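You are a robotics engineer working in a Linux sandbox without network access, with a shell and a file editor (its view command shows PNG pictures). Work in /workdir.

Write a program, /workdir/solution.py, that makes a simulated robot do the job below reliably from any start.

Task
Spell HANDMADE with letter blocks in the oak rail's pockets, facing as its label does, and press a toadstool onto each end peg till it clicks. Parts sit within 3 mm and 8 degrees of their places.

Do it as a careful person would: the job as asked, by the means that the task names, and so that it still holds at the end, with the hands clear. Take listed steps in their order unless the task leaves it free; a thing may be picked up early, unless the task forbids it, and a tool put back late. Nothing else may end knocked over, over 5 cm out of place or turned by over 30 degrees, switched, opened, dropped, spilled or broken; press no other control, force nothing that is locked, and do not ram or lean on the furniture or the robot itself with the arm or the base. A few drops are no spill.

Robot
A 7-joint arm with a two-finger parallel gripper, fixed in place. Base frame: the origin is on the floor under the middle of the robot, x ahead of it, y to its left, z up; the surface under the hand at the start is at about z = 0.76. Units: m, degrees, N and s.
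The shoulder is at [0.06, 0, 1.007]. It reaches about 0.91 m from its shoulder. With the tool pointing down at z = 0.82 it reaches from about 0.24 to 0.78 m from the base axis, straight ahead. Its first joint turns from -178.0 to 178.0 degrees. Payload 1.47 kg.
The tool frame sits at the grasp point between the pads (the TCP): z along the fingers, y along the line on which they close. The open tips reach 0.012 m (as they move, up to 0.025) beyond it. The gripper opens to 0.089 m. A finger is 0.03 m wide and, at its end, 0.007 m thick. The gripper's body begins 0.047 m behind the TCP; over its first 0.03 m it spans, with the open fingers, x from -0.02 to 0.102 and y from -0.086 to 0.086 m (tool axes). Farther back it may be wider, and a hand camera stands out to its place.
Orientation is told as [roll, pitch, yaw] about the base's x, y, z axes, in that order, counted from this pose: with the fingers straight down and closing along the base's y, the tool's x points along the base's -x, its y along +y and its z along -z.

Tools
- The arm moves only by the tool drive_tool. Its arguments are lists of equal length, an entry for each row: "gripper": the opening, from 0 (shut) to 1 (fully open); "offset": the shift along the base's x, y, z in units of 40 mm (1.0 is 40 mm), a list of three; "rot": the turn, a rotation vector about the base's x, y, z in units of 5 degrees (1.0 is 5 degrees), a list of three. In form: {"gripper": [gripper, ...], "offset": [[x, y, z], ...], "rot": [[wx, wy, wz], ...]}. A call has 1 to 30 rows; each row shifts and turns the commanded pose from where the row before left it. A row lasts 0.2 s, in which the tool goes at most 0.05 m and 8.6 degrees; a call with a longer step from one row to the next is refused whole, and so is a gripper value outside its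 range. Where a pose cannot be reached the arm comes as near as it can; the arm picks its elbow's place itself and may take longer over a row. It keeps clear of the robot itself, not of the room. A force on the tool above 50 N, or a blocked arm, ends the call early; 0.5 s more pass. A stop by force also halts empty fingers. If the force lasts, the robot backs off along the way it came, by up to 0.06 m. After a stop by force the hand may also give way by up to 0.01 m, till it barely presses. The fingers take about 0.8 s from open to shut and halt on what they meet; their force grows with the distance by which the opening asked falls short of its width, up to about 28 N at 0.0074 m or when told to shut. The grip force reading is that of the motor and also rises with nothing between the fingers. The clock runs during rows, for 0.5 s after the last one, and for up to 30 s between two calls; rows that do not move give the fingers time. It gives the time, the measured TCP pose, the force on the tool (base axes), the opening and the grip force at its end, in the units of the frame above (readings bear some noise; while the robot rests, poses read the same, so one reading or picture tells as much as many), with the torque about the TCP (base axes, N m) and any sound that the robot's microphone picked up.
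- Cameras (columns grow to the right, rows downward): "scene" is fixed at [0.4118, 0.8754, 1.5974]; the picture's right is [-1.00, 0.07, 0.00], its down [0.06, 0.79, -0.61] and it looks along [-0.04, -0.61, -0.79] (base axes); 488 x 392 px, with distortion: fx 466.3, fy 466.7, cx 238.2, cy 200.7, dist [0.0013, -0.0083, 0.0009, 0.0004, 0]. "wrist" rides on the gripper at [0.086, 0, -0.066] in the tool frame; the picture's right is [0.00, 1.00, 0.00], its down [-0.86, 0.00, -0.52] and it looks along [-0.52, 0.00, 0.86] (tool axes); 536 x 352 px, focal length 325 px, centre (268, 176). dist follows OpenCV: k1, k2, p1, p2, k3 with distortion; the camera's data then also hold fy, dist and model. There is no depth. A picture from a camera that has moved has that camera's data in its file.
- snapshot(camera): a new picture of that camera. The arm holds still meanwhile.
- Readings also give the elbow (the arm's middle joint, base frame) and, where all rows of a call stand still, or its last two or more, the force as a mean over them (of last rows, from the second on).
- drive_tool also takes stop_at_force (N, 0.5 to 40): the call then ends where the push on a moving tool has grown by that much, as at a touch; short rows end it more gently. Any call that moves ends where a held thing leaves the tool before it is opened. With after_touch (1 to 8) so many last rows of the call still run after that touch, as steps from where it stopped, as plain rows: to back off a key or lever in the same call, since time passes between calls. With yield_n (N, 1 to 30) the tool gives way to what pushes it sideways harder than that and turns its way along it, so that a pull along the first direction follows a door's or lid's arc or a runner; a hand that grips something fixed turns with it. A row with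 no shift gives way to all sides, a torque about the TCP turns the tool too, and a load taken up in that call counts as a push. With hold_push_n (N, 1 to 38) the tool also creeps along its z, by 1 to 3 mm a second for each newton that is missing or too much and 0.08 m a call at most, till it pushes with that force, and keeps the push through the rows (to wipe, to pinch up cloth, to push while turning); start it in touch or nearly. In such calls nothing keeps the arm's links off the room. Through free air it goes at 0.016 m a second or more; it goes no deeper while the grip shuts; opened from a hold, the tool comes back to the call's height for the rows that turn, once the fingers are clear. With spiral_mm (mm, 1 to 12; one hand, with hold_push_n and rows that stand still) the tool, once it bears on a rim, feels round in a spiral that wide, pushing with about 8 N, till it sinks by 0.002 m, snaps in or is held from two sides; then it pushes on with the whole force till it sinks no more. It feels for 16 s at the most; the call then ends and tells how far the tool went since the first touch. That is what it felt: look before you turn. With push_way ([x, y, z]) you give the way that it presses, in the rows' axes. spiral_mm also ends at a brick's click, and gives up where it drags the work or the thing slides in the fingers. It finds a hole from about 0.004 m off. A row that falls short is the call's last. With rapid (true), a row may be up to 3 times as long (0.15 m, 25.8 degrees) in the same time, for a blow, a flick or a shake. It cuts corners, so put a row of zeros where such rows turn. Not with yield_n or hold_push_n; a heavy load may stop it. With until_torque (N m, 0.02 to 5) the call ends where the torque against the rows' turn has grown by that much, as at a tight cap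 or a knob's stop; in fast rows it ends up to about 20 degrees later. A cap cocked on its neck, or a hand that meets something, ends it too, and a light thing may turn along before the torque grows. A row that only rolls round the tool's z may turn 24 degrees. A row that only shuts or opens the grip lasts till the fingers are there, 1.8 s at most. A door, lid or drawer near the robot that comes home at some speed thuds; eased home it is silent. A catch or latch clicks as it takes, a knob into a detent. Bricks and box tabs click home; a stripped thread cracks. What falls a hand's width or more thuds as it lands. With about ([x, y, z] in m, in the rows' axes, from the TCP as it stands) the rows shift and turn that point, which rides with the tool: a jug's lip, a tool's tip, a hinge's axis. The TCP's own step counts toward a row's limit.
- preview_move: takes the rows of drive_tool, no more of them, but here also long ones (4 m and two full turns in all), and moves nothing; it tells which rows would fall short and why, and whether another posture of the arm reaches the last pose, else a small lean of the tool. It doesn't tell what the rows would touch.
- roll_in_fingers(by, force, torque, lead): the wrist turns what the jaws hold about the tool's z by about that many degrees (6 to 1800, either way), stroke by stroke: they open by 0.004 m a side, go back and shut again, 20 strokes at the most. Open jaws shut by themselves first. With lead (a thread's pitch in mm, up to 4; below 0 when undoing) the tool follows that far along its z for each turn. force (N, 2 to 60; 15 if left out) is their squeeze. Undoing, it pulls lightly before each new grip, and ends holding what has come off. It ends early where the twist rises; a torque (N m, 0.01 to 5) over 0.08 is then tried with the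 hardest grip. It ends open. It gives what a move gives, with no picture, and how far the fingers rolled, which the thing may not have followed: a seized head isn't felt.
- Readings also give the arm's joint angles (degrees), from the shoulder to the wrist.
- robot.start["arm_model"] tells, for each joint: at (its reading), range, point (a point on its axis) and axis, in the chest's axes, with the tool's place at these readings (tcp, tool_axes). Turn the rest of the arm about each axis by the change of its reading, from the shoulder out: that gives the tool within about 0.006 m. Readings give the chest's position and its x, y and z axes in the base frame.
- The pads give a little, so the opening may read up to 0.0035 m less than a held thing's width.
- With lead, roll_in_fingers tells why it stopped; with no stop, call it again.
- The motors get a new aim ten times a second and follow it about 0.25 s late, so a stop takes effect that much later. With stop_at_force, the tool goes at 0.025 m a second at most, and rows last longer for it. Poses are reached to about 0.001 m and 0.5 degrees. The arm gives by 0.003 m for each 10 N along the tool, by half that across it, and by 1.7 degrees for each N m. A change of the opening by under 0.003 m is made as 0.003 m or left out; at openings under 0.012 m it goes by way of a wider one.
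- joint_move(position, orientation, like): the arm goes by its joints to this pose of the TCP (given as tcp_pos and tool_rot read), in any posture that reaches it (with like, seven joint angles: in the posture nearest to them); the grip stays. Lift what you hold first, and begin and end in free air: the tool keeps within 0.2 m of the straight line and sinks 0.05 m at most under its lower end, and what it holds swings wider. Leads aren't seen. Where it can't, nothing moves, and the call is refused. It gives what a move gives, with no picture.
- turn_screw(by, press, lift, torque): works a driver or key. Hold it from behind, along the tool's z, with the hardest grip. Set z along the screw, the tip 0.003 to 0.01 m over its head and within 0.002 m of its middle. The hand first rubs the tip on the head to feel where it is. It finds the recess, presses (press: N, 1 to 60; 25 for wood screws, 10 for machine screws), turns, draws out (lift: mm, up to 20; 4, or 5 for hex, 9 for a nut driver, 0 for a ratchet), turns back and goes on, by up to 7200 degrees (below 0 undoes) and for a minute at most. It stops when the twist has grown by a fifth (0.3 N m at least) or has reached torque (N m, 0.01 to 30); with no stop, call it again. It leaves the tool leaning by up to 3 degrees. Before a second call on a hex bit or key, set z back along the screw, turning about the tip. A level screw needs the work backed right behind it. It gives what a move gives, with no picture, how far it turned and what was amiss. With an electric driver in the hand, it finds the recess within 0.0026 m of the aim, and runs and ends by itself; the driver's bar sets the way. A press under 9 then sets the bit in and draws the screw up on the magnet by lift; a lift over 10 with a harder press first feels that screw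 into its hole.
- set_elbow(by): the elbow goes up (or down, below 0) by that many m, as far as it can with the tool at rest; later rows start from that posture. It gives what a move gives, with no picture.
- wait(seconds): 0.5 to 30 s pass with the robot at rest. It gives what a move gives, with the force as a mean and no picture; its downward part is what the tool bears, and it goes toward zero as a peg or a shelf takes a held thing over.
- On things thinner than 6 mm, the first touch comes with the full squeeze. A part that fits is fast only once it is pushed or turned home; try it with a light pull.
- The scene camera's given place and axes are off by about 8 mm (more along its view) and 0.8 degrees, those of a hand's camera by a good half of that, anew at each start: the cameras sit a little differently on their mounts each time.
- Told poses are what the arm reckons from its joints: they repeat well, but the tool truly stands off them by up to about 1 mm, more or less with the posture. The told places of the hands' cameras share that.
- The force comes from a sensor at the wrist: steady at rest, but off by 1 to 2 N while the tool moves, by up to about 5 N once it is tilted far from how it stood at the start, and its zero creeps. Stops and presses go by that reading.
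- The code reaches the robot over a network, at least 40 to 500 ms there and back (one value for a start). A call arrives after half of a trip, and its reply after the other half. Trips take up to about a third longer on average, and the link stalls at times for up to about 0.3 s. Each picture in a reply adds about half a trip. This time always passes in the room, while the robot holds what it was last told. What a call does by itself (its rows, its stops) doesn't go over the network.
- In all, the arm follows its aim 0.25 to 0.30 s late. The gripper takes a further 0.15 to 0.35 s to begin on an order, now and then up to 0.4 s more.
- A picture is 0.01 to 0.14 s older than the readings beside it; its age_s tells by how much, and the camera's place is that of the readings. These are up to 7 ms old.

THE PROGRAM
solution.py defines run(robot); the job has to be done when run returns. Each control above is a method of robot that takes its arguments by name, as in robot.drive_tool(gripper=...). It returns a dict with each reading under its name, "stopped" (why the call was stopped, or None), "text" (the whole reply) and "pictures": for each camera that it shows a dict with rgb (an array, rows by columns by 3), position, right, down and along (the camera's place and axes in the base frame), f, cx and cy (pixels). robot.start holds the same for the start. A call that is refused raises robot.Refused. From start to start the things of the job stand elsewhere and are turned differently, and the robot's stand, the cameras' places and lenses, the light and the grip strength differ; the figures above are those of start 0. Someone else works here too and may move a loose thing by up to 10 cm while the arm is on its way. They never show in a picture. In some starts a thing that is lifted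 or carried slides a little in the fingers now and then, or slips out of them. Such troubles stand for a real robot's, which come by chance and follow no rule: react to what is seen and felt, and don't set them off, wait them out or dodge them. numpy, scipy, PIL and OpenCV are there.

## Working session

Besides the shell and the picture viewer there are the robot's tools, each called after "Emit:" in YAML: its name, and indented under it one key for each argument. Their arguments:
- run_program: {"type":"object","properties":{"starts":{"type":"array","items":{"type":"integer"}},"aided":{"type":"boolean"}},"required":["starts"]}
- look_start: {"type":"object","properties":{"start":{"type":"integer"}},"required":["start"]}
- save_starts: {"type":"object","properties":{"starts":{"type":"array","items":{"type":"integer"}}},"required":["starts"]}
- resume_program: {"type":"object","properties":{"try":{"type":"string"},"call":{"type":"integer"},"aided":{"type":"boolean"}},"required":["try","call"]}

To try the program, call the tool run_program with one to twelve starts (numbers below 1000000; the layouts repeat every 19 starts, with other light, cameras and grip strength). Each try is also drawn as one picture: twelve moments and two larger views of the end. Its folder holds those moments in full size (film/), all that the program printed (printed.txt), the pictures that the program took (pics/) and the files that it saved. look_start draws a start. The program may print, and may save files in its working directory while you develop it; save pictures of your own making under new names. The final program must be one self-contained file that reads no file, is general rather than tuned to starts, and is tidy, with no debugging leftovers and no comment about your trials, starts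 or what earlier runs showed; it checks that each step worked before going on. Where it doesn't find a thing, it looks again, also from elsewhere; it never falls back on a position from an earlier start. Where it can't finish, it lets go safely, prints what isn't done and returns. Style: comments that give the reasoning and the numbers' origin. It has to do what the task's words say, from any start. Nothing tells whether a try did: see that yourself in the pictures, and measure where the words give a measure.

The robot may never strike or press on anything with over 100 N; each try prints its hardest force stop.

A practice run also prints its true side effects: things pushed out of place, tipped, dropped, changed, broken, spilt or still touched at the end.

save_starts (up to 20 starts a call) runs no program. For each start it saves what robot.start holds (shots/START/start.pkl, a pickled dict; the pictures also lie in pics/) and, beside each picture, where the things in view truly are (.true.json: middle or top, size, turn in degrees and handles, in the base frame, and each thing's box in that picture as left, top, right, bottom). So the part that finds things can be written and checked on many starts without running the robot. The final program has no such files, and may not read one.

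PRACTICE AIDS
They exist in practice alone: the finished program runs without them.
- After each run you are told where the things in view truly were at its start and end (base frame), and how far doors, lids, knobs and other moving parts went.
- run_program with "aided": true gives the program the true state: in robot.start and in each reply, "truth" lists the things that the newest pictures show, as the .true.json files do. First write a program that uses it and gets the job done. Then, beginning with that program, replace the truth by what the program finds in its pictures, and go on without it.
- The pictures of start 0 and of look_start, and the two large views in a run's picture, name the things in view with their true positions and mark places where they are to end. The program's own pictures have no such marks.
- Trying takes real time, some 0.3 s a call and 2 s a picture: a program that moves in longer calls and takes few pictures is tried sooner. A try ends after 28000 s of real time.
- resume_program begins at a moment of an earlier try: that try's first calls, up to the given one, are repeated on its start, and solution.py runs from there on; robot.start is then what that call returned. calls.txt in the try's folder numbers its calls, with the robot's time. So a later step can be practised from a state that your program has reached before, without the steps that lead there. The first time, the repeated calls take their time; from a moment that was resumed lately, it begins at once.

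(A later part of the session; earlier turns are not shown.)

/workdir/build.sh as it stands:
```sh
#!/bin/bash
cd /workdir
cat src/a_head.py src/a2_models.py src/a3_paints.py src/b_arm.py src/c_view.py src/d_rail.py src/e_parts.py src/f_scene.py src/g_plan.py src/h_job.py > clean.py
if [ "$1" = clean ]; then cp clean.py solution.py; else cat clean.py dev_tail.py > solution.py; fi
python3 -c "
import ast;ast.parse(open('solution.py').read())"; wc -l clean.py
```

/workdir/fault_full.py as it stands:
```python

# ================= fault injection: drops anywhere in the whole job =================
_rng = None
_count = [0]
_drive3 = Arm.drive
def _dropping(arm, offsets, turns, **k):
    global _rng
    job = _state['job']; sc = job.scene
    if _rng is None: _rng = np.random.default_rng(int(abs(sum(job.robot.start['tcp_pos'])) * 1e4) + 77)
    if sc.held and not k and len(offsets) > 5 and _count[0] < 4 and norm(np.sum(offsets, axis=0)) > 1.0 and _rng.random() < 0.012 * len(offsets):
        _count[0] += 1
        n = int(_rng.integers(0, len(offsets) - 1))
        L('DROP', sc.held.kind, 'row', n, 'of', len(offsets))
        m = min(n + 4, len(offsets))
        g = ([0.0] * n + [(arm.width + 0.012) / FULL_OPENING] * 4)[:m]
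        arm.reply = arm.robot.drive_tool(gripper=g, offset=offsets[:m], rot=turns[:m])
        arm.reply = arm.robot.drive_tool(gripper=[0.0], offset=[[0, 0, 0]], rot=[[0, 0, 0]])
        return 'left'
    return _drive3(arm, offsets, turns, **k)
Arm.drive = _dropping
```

```bash
cd /workdir; ./build.sh && awk 'length>120' clean.py; cat fault_full.py >> solution.py; timeout 550 python3 t53.py 0 1 2 3 4 5 6 7 8 9 10 11 12 13 14 15 16 17 18 19 20 21 22 23
```

```text
2093 clean.py
0 041_start0 at [-422.  -24.] r 0.68 gap 92 tilt 71 -> w 0.038 open 0.054 lean 35->36 to 0 (1s)
1 041_start1 at [-337.   30.] r 0.63 gap 88 tilt 180 -> w 0.022 open 0.038 lean 65->35 to 80 (3s)
2 041_start11 at [  68. -102.] r 0.50 gap 48 tilt 180 -> w 0.022 open 0.038 lean 65->35 to 80 (3s)
3 041_start14 at [-445.   65.] r 0.72 gap 152 tilt 180 -> w 0.022 open 0.038 lean 45->55 to 80 (3s)
4 041_start15 at [-385.  -35.] r 0.78 gap 80 tilt 120 -> w 0.022 open 0.038 lean 35->5 to 80 (3s)
5 041_start16 at [-266.  -94.] r 0.43 gap 29 tilt 120 -> w 0.022 open 0.038 lean 30->10 to 80 (3s)
6 041_start17 at [269. -81.] r 0.46 gap 41 tilt 180 -> w 0.022 open 0.038 lean 45->55 to 80 (3s)
7 041_start3 at [ -96. -107.] r 0.50 gap 5 tilt 71 -> w 0.022 open 0.030 lean 5->5 to 80 (22s)
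8 041_start5 at [-84. -62.] r 0.45 gap 8 tilt 180 -> w 0.022 open 0.038 lean 45->55 to 80 (3s)
9 041_start6 at [  9. -63.] r 0.50 gap 4 tilt 120 -> w 0.038 open 0.054 lean 20->32 to 80 (20s)
10 041_start7 at [-380.   78.] r 0.78 gap 134 tilt 120 -> w 0.038 open 0.054 lean 55->6 to 71 (1s)
11 041_start9 at [ 276. -130.] r 0.35 gap 87 tilt 180 -> w 0.022 open 0.038 lean 45->55 to 80 (3s)
12 041_start0 at [-342.  -26.] r 0.64 gap 54 tilt 180 -> w 0.022 open 0.038 lean 45->55 to 80 (3s)
13 041_start1 at [368. -60.] r 0.47 gap 121 tilt 120 -> w 0.022 open 0.038 lean 30->10 to 80 (3s)
14 041_start11 at [-412.   55.] r 0.79 gap 144 tilt 120 -> w 0.022 open 0.038 lean 35->5 to 80 (3s)
15 041_start14 at [-332.  -25.] r 0.59 gap 26 tilt 71 -> w 0.022 open 0.038 lean 0->0 to 71 (4s)
16 041_start15 at [-363.   24.] r 0.81 gap 101 tilt 180 -> w 0.022 open 0.038 lean 65->35 to 80 (3s)
17 041_start16 at [-376.  -94.] r 0.48 gap 10 tilt 120 -> w 0.022 open 0.030 lean 39->27 to 80 (13s)
18 041_start17 at [-379. -133.] r 0.57 gap 49 tilt 180 -> w 0.022 open 0.038 lean 45->55 to 80 (3s)
19 041_start3 at [-128. -101.] r 0.51 gap 34 tilt 180 -> w 0.022 open 0.038 lean 45->55 to 80 (3s)
20 041_start5 at [-170. -124.] r 0.44 gap 70 tilt 180 -> w 0.022 open 0.038 lean 40->60 to 80 (3s)
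21 041_start6 at [  60. -187.] r 0.39 gap 62 tilt 71 -> w 0.038 open 0.054 lean 0->71 to 0 (1s)
22 041_start7 at [-356.   41.] r 0.74 gap 107 tilt 180 -> w 0.022 open 0.038 lean 65->35 to 80 (3s)
23 041_start9 at [ 335. -124.] r 0.38 gap 113 tilt 71 -> w 0.038 open 0.054 lean 35->36 to 0 (1s)
```

Emit:
run_program:
  starts: [19,20,23,24,25,26,28,34,35,36,37,21]
  aided: true

```text
start 19: the program ran to its end; ended at 491 s after 249 calls; force stops 0; side effects: none; picture: runs/045_start19/film.png
truly, at the start (base frame, m): oak sign rail middle [0.551, 0.368, 0.785], turned -47.0 degrees; red letter block middle [0.736, 0.315, 0.785], turned -21.0 degrees; blue letter block middle [0.255, 0.438, 0.785], turned -85.0 degrees; green letter block middle [0.425, 0.37, 0.785], turned 87.0 degrees; orange letter block middle [0.62, 0.19, 0.785], turned 12.0 degrees; purple letter block middle [0.353, 0.416, 0.785], turned 47.0 degrees; blue letter block middle [0.644, 0.134, 0.785], turned -9.0 degrees; orange letter block middle [0.466, 0.276, 0.785], turned -148.0 degrees; pink letter block middle [0.67, 0.372, 0.785], turned 8.0 degrees; wooden toadstool middle [0.248, 0.615, 0.783], turned -46.0 degrees; wooden toadstool middle [0.767, 0.122, 0.783], turned 44.0 degrees; teal letter block middle [0.403, 0.297, 0.785], turned -65.0 degrees
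truly, at the end (base frame, m): oak sign rail middle [0.549, 0.366, 0.785], turned -46.0 degrees; red letter block middle [0.443, 0.478, 0.813], turned -46.0 degrees; blue letter block middle [0.473, 0.446, 0.813], turned -46.0 degrees; green letter block middle [0.504, 0.414, 0.813], turned -46.0 degrees; orange letter block middle [0.625, 0.287, 0.813], turned -46.0 degrees; purple letter block middle [0.564, 0.35, 0.813], turned -46.0 degrees; blue letter block middle [0.595, 0.318, 0.813], turned -46.0 degrees; orange letter block middle [0.533, 0.382, 0.813], turned -47.0 degrees; pink letter block middle [0.655, 0.254, 0.813], turned -46.0 degrees; wooden toadstool middle [0.409, 0.513, 0.824], turned -29.0 degrees; wooden toadstool middle [0.689, 0.22, 0.824], turned -23.0 degrees; teal letter block middle [0.403, 0.297, 0.785], turned -65.0 degrees; cream gift card middle [0.633, 0.478, 0.76], turned -31.0 degrees; blue gift card middle [0.75, 0.39, 0.76], turned -54.0 degrees
A: it slipped out of the fingers
toadstool: things aren't as they were last seen
HANDMADE is spelt and both toadstools have clicked home.

start 20: the program ran to its end; ended at 1326 s after 596 calls; force stops 0; side effects: none; picture: runs/045_start20/film.png
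truly, at the start (base frame, m): oak sign rail middle [0.318, 0.365, 0.785], turned -47.0 degrees; red letter block middle [0.598, 0.118, 0.785], turned -140.0 degrees; blue letter block middle [0.008, 0.472, 0.785], turned -176.0 degrees; green letter block middle [0.5, 0.317, 0.785], turned 114.0 degrees; orange letter block middle [0.587, 0.037, 0.785], turned 143.0 degrees; purple letter block middle [0.036, 0.533, 0.785], turned 57.0 degrees; blue letter block middle [0.385, 0.19, 0.785], turned -144.0 degrees; orange letter block middle [0.091, 0.383, 0.785], turned -172.0 degrees; pink letter block middle [0.407, 0.127, 0.785], turned 149.0 degrees; wooden toadstool middle [0.138, 0.567, 0.783], turned 62.0 degrees; wooden toadstool middle [0.531, 0.157, 0.783], turned -52.0 degrees; weighing bowl middle [0.675, 0.223, 0.783], turned -45.0 degrees; teal letter block middle [0.226, 0.262, 0.785], turned -65.0 degrees; blue gift card middle [0.573, 0.354, 0.76], turned -54.0 degrees; cream gift card middle [0.456, 0.442, 0.76], turned -31.0 degrees; rubber stamp middle [0.725, 0.35, 0.799], turned -45.0 degrees
truly, at the end (base frame, m): oak sign rail middle [0.319, 0.365, 0.785], turned -47.0 degrees; red letter block middle [0.214, 0.478, 0.813], turned -47.0 degrees; blue letter block middle [0.244, 0.445, 0.813], turned -47.0 degrees; green letter block middle [0.273, 0.413, 0.813], turned -47.0 degrees; orange letter block middle [0.394, 0.285, 0.813], turned -46.0 degrees; purple letter block middle [0.334, 0.349, 0.813], turned -46.0 degrees; blue letter block middle [0.363, 0.317, 0.813], turned -47.0 degrees; orange letter block middle [0.303, 0.381, 0.813], turned -47.0 degrees; pink letter block middle [0.424, 0.253, 0.813], turned -48.0 degrees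; wooden toadstool middle [0.18, 0.513, 0.824], turned 95.0 degrees; wooden toadstool middle [0.458, 0.217, 0.824], turned -19.0 degrees; teal letter block middle [0.226, 0.262, 0.785], turned -65.0 degrees; black letter block middle [0.078, 0.488, 0.785], turned -39.0 degrees; bag of carded green buttons middle [0.358, 0.55, 0.765], turned -31.0 degrees; cream gift card middle [0.456, 0.442, 0.76], turned -31.0 degrees
H: it slipped out of the fingers
H: it isn't where it was
H: it isn't where it was
H: it isn't where it was
H: it isn't where it was
H: it isn't where it was
H: things aren't as they were last seen
N: it slipped out of the fingers
N: it slipped out of the fingers
N: it slipped out of the fingers
N: it slipped out of the fingers
D: it slipped out of the fingers
H: it isn't where it was
H: it isn't where it was
H: it isn't where it was
HANDMADE is spelt and both toadstools have clicked home.

start 23: the program ran to its end; ended at 540 s after 264 calls; force stops 0; side effects: none; picture: runs/045_start23/film.png
truly, at the start (base frame, m): oak sign rail middle [0.423, 0.356, 0.785], turned -46.0 degrees; red letter block middle [0.649, 0.142, 0.785], turned -16.0 degrees; blue letter block middle [0.322, 0.335, 0.785], turned 87.0 degrees; green letter block middle [0.421, 0.247, 0.785], turned 100.0 degrees; orange letter block middle [0.332, 0.206, 0.785], turned 106.0 degrees; purple letter block middle [0.206, 0.454, 0.785], turned -159.0 degrees; blue letter block middle [0.229, 0.377, 0.785], turned -6.0 degrees; orange letter block middle [0.586, 0.138, 0.785], turned -54.0 degrees; pink letter block middle [0.522, 0.365, 0.785], turned -164.0 degrees; wooden toadstool middle [0.142, 0.421, 0.783], turned -26.0 degrees; wooden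 toadstool middle [0.416, 0.16, 0.783], turned 159.0 degrees; teal letter block middle [0.297, 0.262, 0.785], turned -65.0 degrees; weighing bowl middle [0.746, 0.223, 0.783], turned -45.0 degrees
truly, at the end (base frame, m): oak sign rail middle [0.424, 0.356, 0.785], turned -46.0 degrees; red letter block middle [0.318, 0.467, 0.813], turned -46.0 degrees; blue letter block middle [0.347, 0.435, 0.813], turned -46.0 degrees; green letter block middle [0.378, 0.403, 0.813], turned -46.0 degrees; orange letter block middle [0.408, 0.371, 0.813], turned -45.0 degrees; purple letter block middle [0.439, 0.339, 0.813], turned -46.0 degrees; blue letter block middle [0.469, 0.308, 0.813], turned -46.0 degrees; orange letter block middle [0.5, 0.276, 0.813], turned -46.0 degrees; pink letter block middle [0.53, 0.245, 0.813], turned -46.0 degrees; wooden toadstool middle [0.283, 0.502, 0.824], turned 27.0 degrees; wooden toadstool middle [0.564, 0.209, 0.824], turned -8.0 degrees; teal letter block middle [0.297, 0.262, 0.785], turned -65.0 degrees; black letter block middle [0.148, 0.488, 0.785], turned -39.0 degrees; bag of carded green buttons middle [0.429, 0.55, 0.765], turned -31.0 degrees; cream gift card middle [0.527, 0.442, 0.76], turned -31.0 degrees
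A: it slipped out of the fingers
D: it slipped out of the fingers
M: it slipped out of the fingers
M: it slipped out of the fingers
E: there is no room for the fingers
HANDMADE is spelt and both toadstools have clicked home.

start 24: the program ran to its end; ended at 611 s after 299 calls; force stops 0; side effects: none; picture: runs/045_start24/film.png
truly, at the start (base frame, m): oak sign rail middle [0.293, 0.411, 0.785], turned -44.0 degrees; red letter block middle [0.397, 0.168, 0.785], turned -38.0 degrees; blue letter block middle [0.086, 0.51, 0.785], turned -141.0 degrees; green letter block middle [-0.035, 0.604, 0.785], turned 169.0 degrees; orange letter block middle [0.273, 0.214, 0.785], turned 141.0 degrees; purple letter block middle [0.091, 0.735, 0.785], turned -142.0 degrees; blue letter block middle [0.265, 0.306, 0.785], turned 131.0 degrees; orange letter block middle [0.217, 0.357, 0.785], turned -76.0 degrees; pink letter block middle [0.429, 0.379, 0.785], turned 106.0 degrees; wooden toadstool middle [0.132, 0.43, 0.783], turned 4.0 degrees; wooden toadstool middle [0.559, 0.173, 0.783], turned 110.0 degrees; black letter block middle [0.007, 0.559, 0.785], turned -39.0 degrees; teal letter block middle [0.155, 0.332, 0.785], turned -65.0 degrees; bag of carded blue buttons middle [0.198, 0.728, 0.765], turned -50.0 degrees; bag of carded green buttons middle [0.288, 0.62, 0.765], turned -31.0 degrees
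truly, at the end (base frame, m): oak sign rail middle [0.293, 0.41, 0.785], turned -44.0 degrees; red letter block middle [0.183, 0.517, 0.813], turned -45.0 degrees; blue letter block middle [0.214, 0.486, 0.813], turned -44.0 degrees; green letter block middle [0.246, 0.456, 0.813], turned -45.0 degrees; orange letter block middle [0.373, 0.334, 0.813], turned -45.0 degrees; purple letter block middle [0.31, 0.395, 0.813], turned -44.0 degrees; blue letter block middle [0.341, 0.364, 0.813], turned -44.0 degrees; orange letter block middle [0.277, 0.426, 0.813], turned -44.0 degrees; pink letter block middle [0.404, 0.303, 0.813], turned -45.0 degrees; wooden toadstool middle [0.147, 0.552, 0.824], turned 41.0 degrees; wooden toadstool middle [0.439, 0.269, 0.824], turned -154.0 degrees; teal letter block middle [0.155, 0.332, 0.785], turned -65.0 degrees; black letter block middle [0.007, 0.559, 0.785], turned -39.0 degrees; cream gift card middle [0.385, 0.513, 0.76], turned -31.0 degrees
A: it slipped out of the fingers
N: it slipped out of the fingers
M: it slipped out of the fingers
HANDMADE is spelt and both toadstools have clicked home.

start 25: the program ran to its end; ended at 754 s after 381 calls; force stops 0; side effects: none; picture: runs/045_start25/film.png
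truly, at the start (base frame, m): oak sign rail middle [0.472, 0.383, 0.785], turned -43.0 degrees; red letter block middle [0.679, 0.067, 0.785], turned 140.0 degrees; blue letter block middle [0.4, 0.317, 0.785], turned 11.0 degrees; green letter block middle [0.337, 0.41, 0.785], turned 154.0 degrees; orange letter block middle [0.502, 0.184, 0.785], turned -175.0 degrees; purple letter block middle [0.224, 0.401, 0.785], turned -123.0 degrees; blue letter block middle [0.262, 0.36, 0.785], turned 9.0 degrees; orange letter block middle [0.199, 0.471, 0.785], turned -133.0 degrees; pink letter block middle [0.619, 0.341, 0.785], turned -19.0 degrees; wooden toadstool middle [0.273, 0.464, 0.783], turned 108.0 degrees; wooden toadstool middle [0.452, 0.257, 0.783], turned -42.0 degrees; teal letter block middle [0.332, 0.297, 0.785], turned -65.0 degrees
truly, at the end (base frame, m): oak sign rail middle [0.472, 0.382, 0.785], turned -44.0 degrees; red letter block middle [0.361, 0.488, 0.813], turned -44.0 degrees; blue letter block middle [0.392, 0.457, 0.813], turned -44.0 degrees; green letter block middle [0.424, 0.426, 0.813], turned -44.0 degrees; orange letter block middle [0.455, 0.397, 0.813], turned -43.0 degrees; purple letter block middle [0.487, 0.367, 0.813], turned -42.0 degrees; blue letter block middle [0.52, 0.336, 0.813], turned -44.0 degrees; orange letter block middle [0.552, 0.305, 0.813], turned -44.0 degrees; pink letter block middle [0.584, 0.275, 0.813], turned -44.0 degrees; wooden toadstool middle [0.324, 0.521, 0.824], turned 25.0 degrees; wooden toadstool middle [0.619, 0.242, 0.824], turned 106.0 degrees; teal letter block middle [0.333, 0.292, 0.785], turned -65.0 degrees; cream gift card middle [0.562, 0.478, 0.76], turned -31.0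 degrees; blue gift card middle [0.679, 0.389, 0.76], turned -54.0 degrees; bag of carded green buttons middle [0.464, 0.585, 0.765], turned -31.0 degrees
N: it slipped out of the fingers
D: it slipped out of the fingers
D: it slipped out of the fingers
toadstool: it slipped out of the fingers
HANDMADE is spelt and both toadstools have clicked home.

start 26: the program ran to its end; ended at 1665 s after 613 calls; force stops 0; side effects: none; picture: runs/045_start26/film.png
truly, at the start (base frame, m): oak sign rail middle [0.392, 0.449, 0.785], turned -45.0 degrees; red letter block middle [0.542, 0.423, 0.785], turned -124.0 degrees; blue letter block middle [0.083, 0.557, 0.785], turned -82.0 degrees; green letter block middle [0.204, 0.516, 0.785], turned 120.0 degrees; orange letter block middle [0.468, 0.172, 0.785], turned 127.0 degrees; purple letter block middle [0.415, 0.526, 0.785], turned 96.0 degrees; blue letter block middle [0.407, 0.303, 0.785], turned -137.0 degrees; orange letter block middle [0.157, 0.464, 0.785], turned -85.0 degrees; pink letter block middle [0.563, 0.114, 0.785], turned 72.0 degrees; wooden toadstool middle [0.156, 0.687, 0.783], turned 136.0 degrees; wooden toadstool middle [0.458, 0.269, 0.783], turned -151.0 degrees; teal letter block middle [0.261, 0.368, 0.785], turned -65.0 degrees; blue gift card middle [0.608, 0.46, 0.76], turned -54.0 degrees; cream gift card middle [0.491, 0.548, 0.76], turned -31.0 degrees; weighing bowl middle [0.711, 0.329, 0.783], turned -45.0 degrees; bag of carded green buttons middle [0.394, 0.656, 0.765], turned -31.0 degrees
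truly, at the end (base frame, m): oak sign rail middle [0.393, 0.449, 0.785], turned -45.0 degrees; red letter block middle [0.284, 0.558, 0.813], turned -44.0 degrees; blue letter block middle [0.315, 0.527, 0.813], turned -44.0 degrees; green letter block middle [0.346, 0.496, 0.813], turned -45.0 degrees; orange letter block middle [0.471, 0.371, 0.813], turned -45.0 degrees; purple letter block middle [0.436, 0.478, 0.777], turned 128.0 degrees; blue letter block middle [0.439, 0.402, 0.813], turned -45.0 degrees; orange letter block middle [0.377, 0.465, 0.813], turned -45.0 degrees; pink letter block middle [0.502, 0.34, 0.813], turned -45.0 degrees; wooden toadstool middle [0.249, 0.593, 0.824], turned -149.0 degrees; wooden toadstool middle [0.536, 0.306, 0.824], turned -79.0 degrees; teal letter block middle [0.261, 0.368, 0.785], turned -65.0 degrees; black letter block middle [0.113, 0.594, 0.785], turned -39.0 degrees; cream gift card middle [0.491, 0.548, 0.76], turned -31.0 degrees; bag of carded green buttons middle [0.394, 0.656, 0.765], turned -31.0 degrees
M: it slipped out of the fingers
M: things aren't as they were last seen
M: the fingers didn't close on it as they should
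M: the fingers didn't close on it as they should
M: no grasp was found
A: it slipped out of the fingers
A: it slipped out of the fingers
A: it slipped out of the fingers
A: it slipped out of the fingers
M: there is no room for the fingers
M: it isn't where it was
M: the fingers didn't close on it as they should
M: the fingers didn't close on it as they should
M: no grasp was found
M: things aren't as they were last seen
M: no grasp was found
M: no grasp was found
M: it isn't where it was
M: there is no room for the fingers
M: the fingers didn't close on it as they should
M: it isn't where it was
M: no grasp was found
M: no grasp was found
Not done: M (place 5)

start 28: the program ran to its end; ended at 588 s after 272 calls; force stops 0; side effects: none; picture: runs/045_start28/film.png
truly, at the start (base frame, m): oak sign rail middle [0.284, 0.401, 0.785], turned -45.0 degrees; red letter block middle [0.245, 0.246, 0.785], turned 125.0 degrees; blue letter block middle [0.1, 0.468, 0.785], turned 136.0 degrees; green letter block middle [-0.031, 0.612, 0.785], turned 14.0 degrees; orange letter block middle [0.297, 0.198, 0.785], turned 101.0 degrees; purple letter block middle [0.412, 0.398, 0.785], turned -47.0 degrees; blue letter block middle [0.482, 0.345, 0.785], turned -113.0 degrees; orange letter block middle [0.197, 0.37, 0.785], turned 69.0 degrees; pink letter block middle [0.516, 0.198, 0.785], turned -151.0 degrees; wooden toadstool middle [0.092, 0.601, 0.783], turned -71.0 degrees; wooden toadstool middle [0.464, 0.114, 0.783], turned -99.0 degrees; teal letter block middle [0.155, 0.332, 0.785], turned -65.0 degrees; black letter block middle [0.007, 0.559, 0.785], turned -39.0 degrees; bag of carded green buttons middle [0.288, 0.62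, 0.765], turned -31.0 degrees; cream gift card middle [0.385, 0.513, 0.76], turned -31.0 degrees; bag of carded blue buttons middle [0.198, 0.728, 0.765], turned -50.0 degrees
truly, at the end (base frame, m): oak sign rail middle [0.285, 0.4, 0.785], turned -45.0 degrees; red letter block middle [0.176, 0.509, 0.813], turned -45.0 degrees; blue letter block middle [0.207, 0.478, 0.813], turned -44.0 degrees; green letter block middle [0.239, 0.447, 0.813], turned -45.0 degrees; orange letter block middle [0.363, 0.323, 0.813], turned -44.0 degrees; purple letter block middle [0.301, 0.384, 0.813], turned -45.0 degrees; blue letter block middle [0.332, 0.355, 0.813], turned -45.0 degrees; orange letter block middle [0.269, 0.416, 0.813], turned -45.0 degrees; pink letter block middle [0.394, 0.292, 0.813], turned -45.0 degrees; wooden toadstool middle [0.141, 0.543, 0.824], turned -96.0 degrees; wooden toadstool middle [0.429, 0.258, 0.824], turned 76.0 degrees; teal letter block middle [0.155, 0.332, 0.785], turned -65.0 degrees; black letter block middle [0.007, 0.559, 0.785], turned -39.0 degrees; cream gift card middle [0.385, 0.513, 0.76], turned -31.0 degrees
toadstool: it slipped out of the fingers
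HANDMADE is spelt and both toadstools have clicked home.

start 34: the program ran to its end; ended at 888 s after 400 calls; force stops 0; side effects: none; picture: runs/045_start34/film.png
truly, at the start (base frame, m): oak sign rail middle [0.432, 0.532, 0.785], turned -45.0 degrees; red letter block middle [0.185, 0.588, 0.785], turned -148.0 degrees; blue letter block middle [0.421, 0.431, 0.785], turned 73.0 degrees; green letter block middle [0.452, 0.35, 0.785], turned -176.0 degrees; orange letter block middle [0.652, 0.412, 0.785], turned -119.0 degrees; purple letter block middle [0.113, 0.656, 0.785], turned 126.0 degrees; blue letter block middle [0.254, 0.566, 0.785], turned 142.0 degrees; orange letter block middle [0.517, 0.554, 0.785], turned -133.0 degrees; pink letter block middle [0.469, 0.264, 0.785], turned -138.0 degrees; wooden toadstool middle [0.232, 0.782, 0.783], turned -72.0 degrees; wooden toadstool middle [0.647, 0.323, 0.783], turned -67.0 degrees; teal letter block middle [0.332, 0.438, 0.785], turned -65.0 degrees; cream gift card middle [0.562, 0.619, 0.76], turned -31.0 degrees; blue gift card middle [0.679, 0.53, 0.76], turned -54.0 degrees
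truly, at the end (base frame, m): oak sign rail middle [0.43, 0.529, 0.785], turned -45.0 degrees; red letter block middle [0.321, 0.637, 0.813], turned -45.0 degrees; blue letter block middle [0.477, 0.482, 0.813], turned -44.0 degrees; green letter block middle [0.384, 0.575, 0.813], turned -45.0 degrees; orange letter block middle [0.509, 0.452, 0.813], turned -45.0 degrees; purple letter block middle [0.445, 0.514, 0.813], turned -44.0 degrees; blue letter block middle [0.353, 0.607, 0.813], turned -45.0 degrees; orange letter block middle [0.414, 0.545, 0.813], turned -45.0 degrees; pink letter block middle [0.54, 0.422, 0.813], turned -44.0 degrees; wooden toadstool middle [0.286, 0.672, 0.824], turned 3.0 degrees; wooden toadstool middle [0.575, 0.387, 0.824], turned -112.0 degrees; teal letter block middle [0.332, 0.438, 0.785], turned -65.0 degrees; black letter block middle [0.184, 0.665, 0.785], turned -39.0 degrees; bag of carded green buttons middle [0.465, 0.726, 0.765], turned -31.0 degrees; cream gift card middle [0.562, 0.619, 0.76], turned -31.0 degrees
H: it slipped out of the fingers
H: it slipped out of the fingers
H: it slipped out of the fingers
N: it slipped out of the fingers
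HANDMADE is spelt and both toadstools have clicked home.

start 35: the program ran to its end; ended at 1145 s after 500 calls; force stops 0; side effects: none; picture: runs/045_start35/film.png
truly, at the start (base frame, m): oak sign rail middle [0.475, 0.281, 0.785], turned -44.0 degrees; red letter block middle [0.605, -0.06, 0.785], turned -85.0 degrees; blue letter block middle [0.211, 0.501, 0.785], turned 0.0 degrees; green letter block middle [0.588, 0.287, 0.785], turned 174.0 degrees; orange letter block middle [0.719, -0.018, 0.785], turned 163.0 degrees; purple letter block middle [0.263, 0.468, 0.785], turned 66.0 degrees; blue letter block middle [0.268, 0.261, 0.785], turned -36.0 degrees; orange letter block middle [0.23, 0.413, 0.785], turned -96.0 degrees; pink letter block middle [0.464, 0.128, 0.785], turned -48.0 degrees; wooden toadstool middle [0.128, 0.417, 0.783], turned -173.0 degrees; wooden toadstool middle [0.545, 0.064, 0.783], turned -40.0 degrees; black letter block middle [0.184, 0.453, 0.785], turned -39.0 degrees; teal letter block middle [0.332, 0.226, 0.785], turned -65.0 degrees; bag of carded blue buttons middle [0.375, 0.622, 0.765], turned -50.0 degrees
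truly, at the end (base frame, m): oak sign rail middle [0.474, 0.281, 0.785], turned -44.0 degrees; red letter block middle [0.364, 0.389, 0.813], turned -44.0 degrees; blue letter block middle [0.522, 0.235, 0.813], turned -44.0 degrees; green letter block middle [0.427, 0.326, 0.813], turned -44.0 degrees; orange letter block middle [0.553, 0.205, 0.813], turned -44.0 degrees; purple letter block middle [0.49, 0.266, 0.813], turned -44.0 degrees; blue letter block middle [0.395, 0.357, 0.813], turned -44.0 degrees; orange letter block middle [0.458, 0.297, 0.813], turned -44.0 degrees; pink letter block middle [0.585, 0.173, 0.813], turned -44.0 degrees; wooden toadstool middle [0.328, 0.422, 0.824], turned -97.0 degrees; wooden toadstool middle [0.62, 0.14, 0.824], turned -84.0 degrees; teal letter block middle [0.332, 0.226, 0.785], turned -65.0 degrees; cream gift card middle [0.562, 0.407, 0.76], turned -31.0 degrees
H: it slipped out of the fingers
H: it slipped out of the fingers
D: it slipped out of the fingers
D: it slipped out of the fingers
D: it slipped out of the fingers
D: it slipped out of the fingers
HANDMADE is spelt and both toadstools have clicked home.

start 36: the program ran to its end; ended at 792 s after 316 calls; force stops 0; side effects: none; picture: runs/045_start36/film.png
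truly, at the start (base frame, m): oak sign rail middle [0.335, 0.411, 0.785], turned -42.0 degrees; red letter block middle [0.382, 0.212, 0.785], turned -169.0 degrees; blue letter block middle [0.109, 0.482, 0.785], turned 143.0 degrees; green letter block middle [0.113, 0.581, 0.785], turned -81.0 degrees; orange letter block middle [0.636, 0.2, 0.785], turned 137.0 degrees; purple letter block middle [0.394, 0.465, 0.785], turned -43.0 degrees; blue letter block middle [0.271, 0.309, 0.785], turned -7.0 degrees; orange letter block middle [0.17, 0.458, 0.785], turned 56.0 degrees; pink letter block middle [0.471, 0.403, 0.785], turned -108.0 degrees; wooden toadstool middle [-0.025, 0.616, 0.783], turned -46.0 degrees; wooden toadstool middle [0.519, 0.121, 0.783], turned 72.0 degrees; teal letter block middle [0.191, 0.368, 0.785], turned -65.0 degrees; black letter block middle [0.042, 0.594, 0.785], turned -39.0 degrees; cream gift card middle [0.421, 0.548, 0.76], turned -31.0 degrees; bag of carded green buttons middle [0.323, 0.656, 0.765], turned -31.0 degrees
truly, at the end (base frame, m): oak sign rail middle [0.335, 0.411, 0.785], turned -42.0 degrees; red letter block middle [0.221, 0.513, 0.813], turned -42.0 degrees; blue letter block middle [0.385, 0.367, 0.813], turned -42.0 degrees; green letter block middle [0.286, 0.454, 0.813], turned -42.0 degrees; orange letter block middle [0.418, 0.337, 0.813], turned -42.0 degrees; purple letter block middle [0.352, 0.395, 0.813], turned -42.0 degrees; blue letter block middle [0.253, 0.483, 0.813], turned -42.0 degrees; orange letter block middle [0.319, 0.425, 0.813], turned -41.0 degrees; pink letter block middle [0.451, 0.308, 0.813], turned -41.0 degrees; wooden toadstool middle [0.184, 0.546, 0.824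], turned 72.0 degrees; wooden toadstool middle [0.487, 0.276, 0.824], turned 31.0 degrees; teal letter block middle [0.191, 0.368, 0.785], turned -65.0 degrees; cream gift card middle [0.421, 0.548, 0.76], turned -31.0 degrees; black letter block middle [0.042, 0.594, 0.785], turned -39.0 degrees
A: it slipped out of the fingers
D: it slipped out of the fingers
A: it slipped out of the fingers
A: the arm couldn't go all the way
HANDMADE is spelt and both toadstools have clicked home.

start 37: the program ran to its end; ended at 1034 s after 494 calls; force stops 0; side effects: none; picture: runs/045_start37/film.png
truly, at the start (base frame, m): oak sign rail middle [0.494, 0.348, 0.785], turned -45.0 degrees; red letter block middle [0.716, 0.184, 0.785], turned -99.0 degrees; blue letter block middle [0.262, 0.524, 0.785], turned -146.0 degrees; green letter block middle [0.524, 0.426, 0.785], turned 9.0 degrees; orange letter block middle [0.681, 0.266, 0.785], turned 39.0 degrees; purple letter block middle [0.204, 0.555, 0.785], turned 65.0 degrees; blue letter block middle [0.395, 0.335, 0.785], turned 70.0 degrees; orange letter block middle [0.324, 0.305, 0.785], turned 175.0 degrees; pink letter block middle [0.668, 0.0, 0.785], turned -148.0 degrees; wooden toadstool middle [0.265, 0.369, 0.783], turned -83.0 degrees; wooden toadstool middle [0.506, 0.157, 0.783], turned 22.0 degrees; teal letter block middle [0.368, 0.262, 0.785], turned -65.0 degrees
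truly, at the end (base frame, m): oak sign rail middle [0.494, 0.344, 0.785], turned -45.0 degrees; red letter block middle [0.385, 0.452, 0.813], turned -45.0 degrees; blue letter block middle [0.541, 0.297, 0.813], turned -44.0 degrees; green letter block middle [0.448, 0.391, 0.813], turned -45.0 degrees; orange letter block middle [0.479, 0.359, 0.813], turned -44.0 degrees; purple letter block middle [0.511, 0.329, 0.813], turned -45.0 degrees; blue letter block middle [0.416, 0.421, 0.813], turned -45.0 degrees; orange letter block middle [0.573, 0.267, 0.813], turned -44.0 degrees; pink letter block middle [0.604, 0.236, 0.813], turned -44.0 degrees; wooden toadstool middle [0.35, 0.487, 0.824], turned 12.0 degrees; wooden toadstool middle [0.639, 0.202, 0.824], turned 177.0 degrees; teal letter block middle [0.368, 0.262, 0.785], turned -65.0 degrees; cream gift card middle [0.597, 0.442, 0.76], turned -31.0 degrees; bag of carded green buttons middle [0.5, 0.55, 0.765], turned -31.0 degrees
N: it slipped out of the fingers
D: it slipped out of the fingers
D: it slipped out of the fingers
A: it slipped out of the fingers
D: it slipped out of the fingers
D: it slipped out of the fingers
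E: it slipped out of the fingers
E: it slipped out of the fingers
E: the fingers didn't close on it as they should
E: the fingers didn't close on it as they should
E: the fingers didn't close on it as they should
HANDMADE is spelt and both toadstools have clicked home.

start 21: the program ran to its end; ended at 905 s after 456 calls; force stops 0; side effects: none; picture: runs/045_start21/film.png
truly, at the start (base frame, m): oak sign rail middle [0.322, 0.378, 0.785], turned -45.0 degrees; red letter block middle [0.453, 0.103, 0.785], turned -93.0 degrees; blue letter block middle [0.106, 0.544, 0.785], turned -87.0 degrees; green letter block middle [0.292, 0.295, 0.785], turned -163.0 degrees; orange letter block middle [0.57, 0.143, 0.785], turned 151.0 degrees; purple letter block middle [0.442, 0.354, 0.785], turned -137.0 degrees; blue letter block middle [0.339, 0.255, 0.785], turned 177.0 degrees; orange letter block middle [0.128, 0.396, 0.785], turned -105.0 degrees; pink letter block middle [0.271, 0.203, 0.785], turned 149.0 degrees; wooden toadstool middle [0.068, 0.617, 0.783], turned -92.0 degrees; wooden toadstool middle [0.366, 0.191, 0.783], turned -121.0 degrees; teal letter block middle [0.191, 0.297, 0.785], turned -65.0 degrees; black letter block middle [0.042, 0.523, 0.785], turned -39.0 degrees; bag of carded green buttons middle [0.323, 0.585, 0.765], turned -31.0 degrees; cream gift card middle [0.421, 0.477, 0.76], turned -31.0 degrees; bag of carded blue buttons middle [0.233, 0.693, 0.765], turned -50.0 degrees
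truly, at the end (base frame, m): oak sign rail middle [0.322, 0.378, 0.785], turned -45.0 degrees; red letter block middle [0.213, 0.487, 0.813], turned -45.0 degrees; blue letter block middle [0.369, 0.331, 0.813], turned -45.0 degrees; green letter block middle [0.275, 0.424, 0.813], turned -44.0 degrees; orange letter block middle [0.399, 0.3, 0.813], turned -44.0 degrees; purple letter block middle [0.338, 0.362, 0.813], turned -45.0 degrees; blue letter block middle [0.244, 0.455, 0.813], turned -45.0 degrees; orange letter block middle [0.306, 0.393, 0.813], turned -45.0 degrees; pink letter block middle [0.43, 0.269, 0.813], turned -44.0 degrees; wooden toadstool middle [0.465, 0.234, 0.824], turned -139.0 degrees; wooden toadstool middle [0.178, 0.521, 0.824], turned -7.0 degrees; teal letter block middle [0.191, 0.297, 0.785], turned -65.0 degrees; black letter block middle [0.042, 0.523, 0.785], turned -39.0 degrees; cream gift card middle [0.42, 0.478, 0.76], turned -30.0 degrees; bag of carded green buttons middle [0.323, 0.585, 0.765], turned -31.0 degrees
A: it slipped out of the fingers
M: it slipped out of the fingers
M: it slipped out of the fingers
toadstool: it slipped out of the fingers
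toadstool: it slipped out of the fingers
toadstool: it slipped out of the fingers
HANDMADE is spelt and both toadstools have clicked home.
```

```bash
cd /workdir && ls && wc -l src/*.py && cat build.sh
```

```text
build.sh
chk.py
clean.py
dev_tail.py
e.py
edit.py
exp2.py
exp3.py
exp4.py
exp_survey.py
explib.py
fault_drop.py
fault_full.py
fault_mix.py
fault_toad.py
final_032.py
geo.py
good_010.py
held_cands.pkl
late.pkl
late.py
lg.py
lib.py
montage.py
mp.py
p1.py
p2.py
p3.py
p4.py
pics
runs
shots
show.py
solution.py
src
src_015
src_018
src_019
src_031
src_032
src_043
src_044
start0
stuck.pkl
stuck.py
t1.py
t10.py
t11.py
t12.py
t13.py
t14.py
t15.py
t16.py
t17.py
t18.py
t19.py
t2.py
t20.py
t21.py
t22.py
t23.py
t24.py
t25.py
t26.py
t27.py
t28.py
t29.py
t3.py
t30.py
t31.py
t32.py
t33.py
t34.py
t35.py
t36.py
t37.py
t38.py
t39.py
t4.py
t40.py
t41.py
t42.py
t43.py
t44.py
t45.py
t46.py
t47.py
t48.py
t49.py
t5.py
t50.py
t51.py
t52.py
t53.py
t53.txt
t54.py
t55.py
t56.py
t57.py
t58.py
t59.py
t6.py
t7.py
t8.py
t9.py
v
   105 src/a2_models.py
    57 src/a3_paints.py
    90 src/a_head.py
   161 src/b_arm.py
   220 src/c_view.py
   151 src/d_rail.py
   287 src/e_parts.py
   263 src/f_scene.py
   265 src/g_plan.py
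   494 src/h_job.py
  2093 total
#!/bin/bash
cd /workdir
cat src/a_head.py src/a2_models.py src/a3_paints.py src/b_arm.py src/c_view.py src/d_rail.py src/e_parts.py src/f_scene.py src/g_plan.py src/h_job.py > clean.py
if [ "$1" = clean ]; then cp clean.py solution.py; else cat clean.py dev_tail.py > solution.py; fi
python3 -c "
import ast;ast.parse(open('solution.py').read())"; wc -l clean.py
```

```bash
cd /workdir && tail -60 runs/045_start26/log.txt | cut -c1-220
```

```text
 INSPECT
    go t=1566.9 n=22  tcp [470.9 275.  947.5] F [-0.3, -0.6, 0.0] w 0.0888 g 0.1 J [-105   72  106]  
  PIC 209 wrist
    railfit [ 0.1 -1.2 -0.5][ 0.   0.  -0.1] share 0.87 n 107 cross 0.62 n 16 worth 227
    go t=1575.3 n=30  tcp [376.7 380.1 947.5] F [-0.1, -1.1, 0.0] w 0.0888 g 0.0 J [-98  42 -95]  
    go t=1578.9 n=13  tcp [331.1 413.6 947.6] F [-0.2, -0.4, 0.0] w 0.0888 g 0.0 J [ -98   17 -165]  
  PIC 210 wrist
    railfit [ 0.1 -1.6 -0.2][ 0.   0.  -0.2] share 0.92 n 134 cross 0.80 n 10 worth 361
    go t=1582.3 n=5  tcp [228.9 512.1 946.7] F [-0.4, -0.4, 0.2] w 0.0888 g 0.0 J [ -68   12 -160]  
  PIC 211 wrist
    railfit [-0.1 -1.1 -0.6][ 0.   0.  -0.1] share 0.97 n 91 cross 1.00 n 13 worth 247
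FILL 4 M cpu 381
 SEARCH
    go t=1587.3 n=13  tcp [ 413.6  498.4 1000.5] F [0.0, -0.4, 0.2] w 0.0888 g 0.1 J [ -61   45 -104]  
  PIC 212 wrist
 EXAMINE
    go t=1590.7 n=7  tcp [416.2 475.8 893.6] F [0.0, -0.2, 0.3] w 0.0888 g 0.0 J [ -57   38 -146]  
  PIC 213 wrist
    railfit [ 0.2 -1.2 -1.9][ 0.   0.  -0.4] share 0.92 n 128 cross 1.00 n 4 worth 166
    go t=1598.6 n=30  tcp [439.5 457.4 893.3] F [-0.1, -0.3, 0.2] w 0.0888 g 0.0 J [-86  65  74]  
    go t=1600.0 n=3  tcp [441.5 456.5 893. ] F [0.1, -0.3, 0.2] w 0.0888 g 0.1 J [-88  67  89]  
  PIC 214 wrist
    railfit [ 0.6 -0.   0.9][0.  0.  0.1] share 0.94 n 128 cross 0.25 n 4 worth 55
    go t=1603.3 n=5  tcp [428.3 488.2 894.7] F [0.0, -0.5, 0.2] w 0.0888 g 0.2 J [-87  58 129]  
  PIC 215 wrist
    railfit [-0.5 -0.   0.9][ 0.   0.  -0.2] share 0.86 n 120 cross 0.88 n 8 worth 14
    IDENTIFIED M None [ 10.4  51.1 -24.3][123.5  -7.8 123.5] err [-1.  -1.4 -0.6] yaw -21/128 tilt 90/90
    go t=1609.5 n=19  tcp [457.6 489.  885.3] F [0.2, -0.4, 0.4] w 0.0888 g 0.1 J [-71  58 -14]  
  PIC 216 wrist
    railfit [-0.3  1.1 -0.2][0.  0.  0.5] share 0.76 n 110 cross 1.00 n 8 worth 113
PRINT M: no grasp was found
 PUT_BACK
 INSPECT
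    go t=1645.3 n=22  tcp [470.7 274.8 947.7] F [-0.3, -0.3, 0.2] w 0.0888 g 0.1 J [-105   73  106]  
  PIC 217 wrist
    railfit [ 0.1 -0.9 -0.1][ 0.   0.  -0.1] share 0.91 n 108 cross 0.69 n 16 worth 251
    go t=1653.4 n=30  tcp [376.1 379.4 947.7] F [-0.6, -0.1, 0.2] w 0.0888 g 0.0 J [-98  46 -98]  
    go t=1656.9 n=13  tcp [331.1 412.6 947.5] F [-0.2, -0.8, 0.0] w 0.0888 g 0.0 J [ -98   20 -167]  
  PIC 218 wrist
    railfit [ 0.2 -1.3 -0.1][ 0.   0.  -0.2] share 0.90 n 133 cross 0.80 n 10 worth 331
    go t=1660.2 n=5  tcp [228.4 513.2 946.7] F [-0.4, -0.5, 0.0] w 0.0888 g 0.1 J [ -68   12 -160]  
  PIC 219 wrist
    railfit [ 0.2 -0.8 -0.3][ 0.   0.  -0.1] share 0.94 n 90 cross 1.00 n 13 worth 246
 PUT_BACK
    go t=1662.9 n=2  tcp [228.5 513.1 946.6] F [-0.5, -0.4, 0.0] w 0.0888 g 0.0 J [ -68   12 -160]  
    go t=1665.0 n=6  tcp [ 283.4  385.5 1096.4] F [0.1, -0.3, 0.0] w 0.0888 g 0.0 J [ -66  -14 -138]  
PRINT Not done: M (place 5)
END cpu 421
   part E 7 [154.  -0.  13.][0. 0. 0.] margin 0.92 d inf
   part D 6 [110.  -0.  13.][0. 0. 0.] margin 1.02 d inf
   part H 0 [-154.    0.   13.][0. 0. 0.] margin 0.67 d inf
   part F None [ -36.  -151.7  -16.1][ -0.    0.1 -20.2] margin 0.52 d 0.23
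   part N 2 [-66.   0.  13.][0. 0. 0.] margin 0.72 d inf
   part W None [-300.1  -96.1  -16.5][0.  0.  5.5] margin 0.45 d 0.23
   part A 1 [-110.    0.   13.][0. 0. 0.] margin 1.00 d inf
   part toadstool 8 [-203.    -0.    23.5][  0.    0.  120.1] margin 0.00 d inf
   part D 3 [-22.   0.  13.][0. 0. 0.] margin 1.02 d inf
   part A 5 [66.  0. 13.][0. 0. 0.] margin 1.04 d inf
   part toadstool 9 [203.    0.   23.5][  0.   0. 120.] margin 0.00 d inf
   part M None [ 10.9  49.9 -24.4][123.6  -7.8 123.6] margin 0.34 d 0.20
```

```bash
cd /workdir && ls runs/045_start26 runs/045_start26/film | head -40; grep -n "PRINT\|IDENTIFIED M\|FAULT\|DROP" runs/045_start26/log.txt | cut -c1-200 | tail -50
```

```text
runs/045_start26:
calls.txt
film
film.png
log.txt
pics
pics.pkl
printed.txt
solution.py

runs/045_start26/film:
00_0s.png
01_32s.png
02_93s.png
03_138s.png
04_224s.png
05_353s.png
06_589s.png
07_804s.png
08_1026s.png
09_1212s.png
10_1499s.png
11_1665s.png
179:DROP M row 3 of 30
180:PRINT M: it slipped out of the fingers
194:    IDENTIFIED M None [ 14.4  53.8 -23.4][125.3 -21.7 127. ] err [ 0.8  0.3 -0.7] yaw -145/-55 tilt 90/90
218:PRINT M: things aren't as they were last seen
235:    IDENTIFIED M None [ 14.1  51.3 -23.5][122.  -10.8 122. ] err [-1.2 -1.2 -0.6] yaw -59/-55 tilt 90/90
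249:PRINT M: the fingers didn't close on it as they should
262:PRINT M: the fingers didn't close on it as they should
265:PRINT M: no grasp was found
277:PRINT A: it slipped out of the fingers
294:DROP A row 7 of 13
295:PRINT A: it slipped out of the fingers
318:DROP A row 0 of 8
319:PRINT A: it slipped out of the fingers
368:DROP A row 2 of 9
369:PRINT A: it slipped out of the fingers
525:    IDENTIFIED M None [ 12.9  55.6 -23.1][  8.8 -89.2 -22.2] err [2.2 2.2 0.5] yaw -141/126 tilt 89/90
548:PRINT M: there is no room for the fingers
570:PRINT M: it isn't where it was
584:    IDENTIFIED M None [ 12.1  51.1 -23.4][122.5  -9.9 122.4] err [-1.3 -0.6 -0.1] yaw -46/126 tilt 90/90
598:PRINT M: the fingers didn't close on it as they should
611:PRINT M: the fingers didn't close on it as they should
614:PRINT M: no grasp was found
639:    IDENTIFIED M None [ 12.1  54.7 -23.3][-123.1   23.5 -123.7] err [ 1.2  1.  -0.6] yaw -140/127 tilt 91/90
663:PRINT M: things aren't as they were last seen
680:    IDENTIFIED M None [ 12.8  55.9 -24.9][-116.1   30.3 -123.6] err [ 2.4  1.6 -1.3] yaw -150/127 tilt 88/90
700:PRINT M: no grasp was found
728:    IDENTIFIED M None [ 12.8  55.7 -24.3][  8.  -92.4 -22. ] err [ 2.1  1.5 -0.7] yaw -150/127 tilt 92/90
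747:PRINT M: no grasp was found
843:    IDENTIFIED M None [ 12.8  55.7 -24.6][  8.4 -93.1 -22.7] err [ 2.3  1.7 -1.1] yaw -152/127 tilt 93/90
851:PRINT M: it isn't where it was
865:    IDENTIFIED M None [ 12.2  55.  -24.3][  5.  -87.6 -16.9] err [ 1.8  1.4 -1.5] yaw -132/127 tilt 87/90
889:PRINT M: there is no room for the fingers
921:PRINT M: the fingers didn't close on it as they should
943:PRINT M: it isn't where it was
960:    IDENTIFIED M None [ 10.5  51.1 -24.4][ -5.7 -89.9  -5.7] err [-0.8 -1.3 -0.6] yaw -32/128 tilt 90/90
964:PRINT M: no grasp was found
992:    IDENTIFIED M None [ 10.4  51.1 -24.3][123.5  -7.8 123.5] err [-1.  -1.4 -0.6] yaw -21/128 tilt 90/90
996:PRINT M: no grasp was found
1012:PRINT Not done: M (place 5)
```

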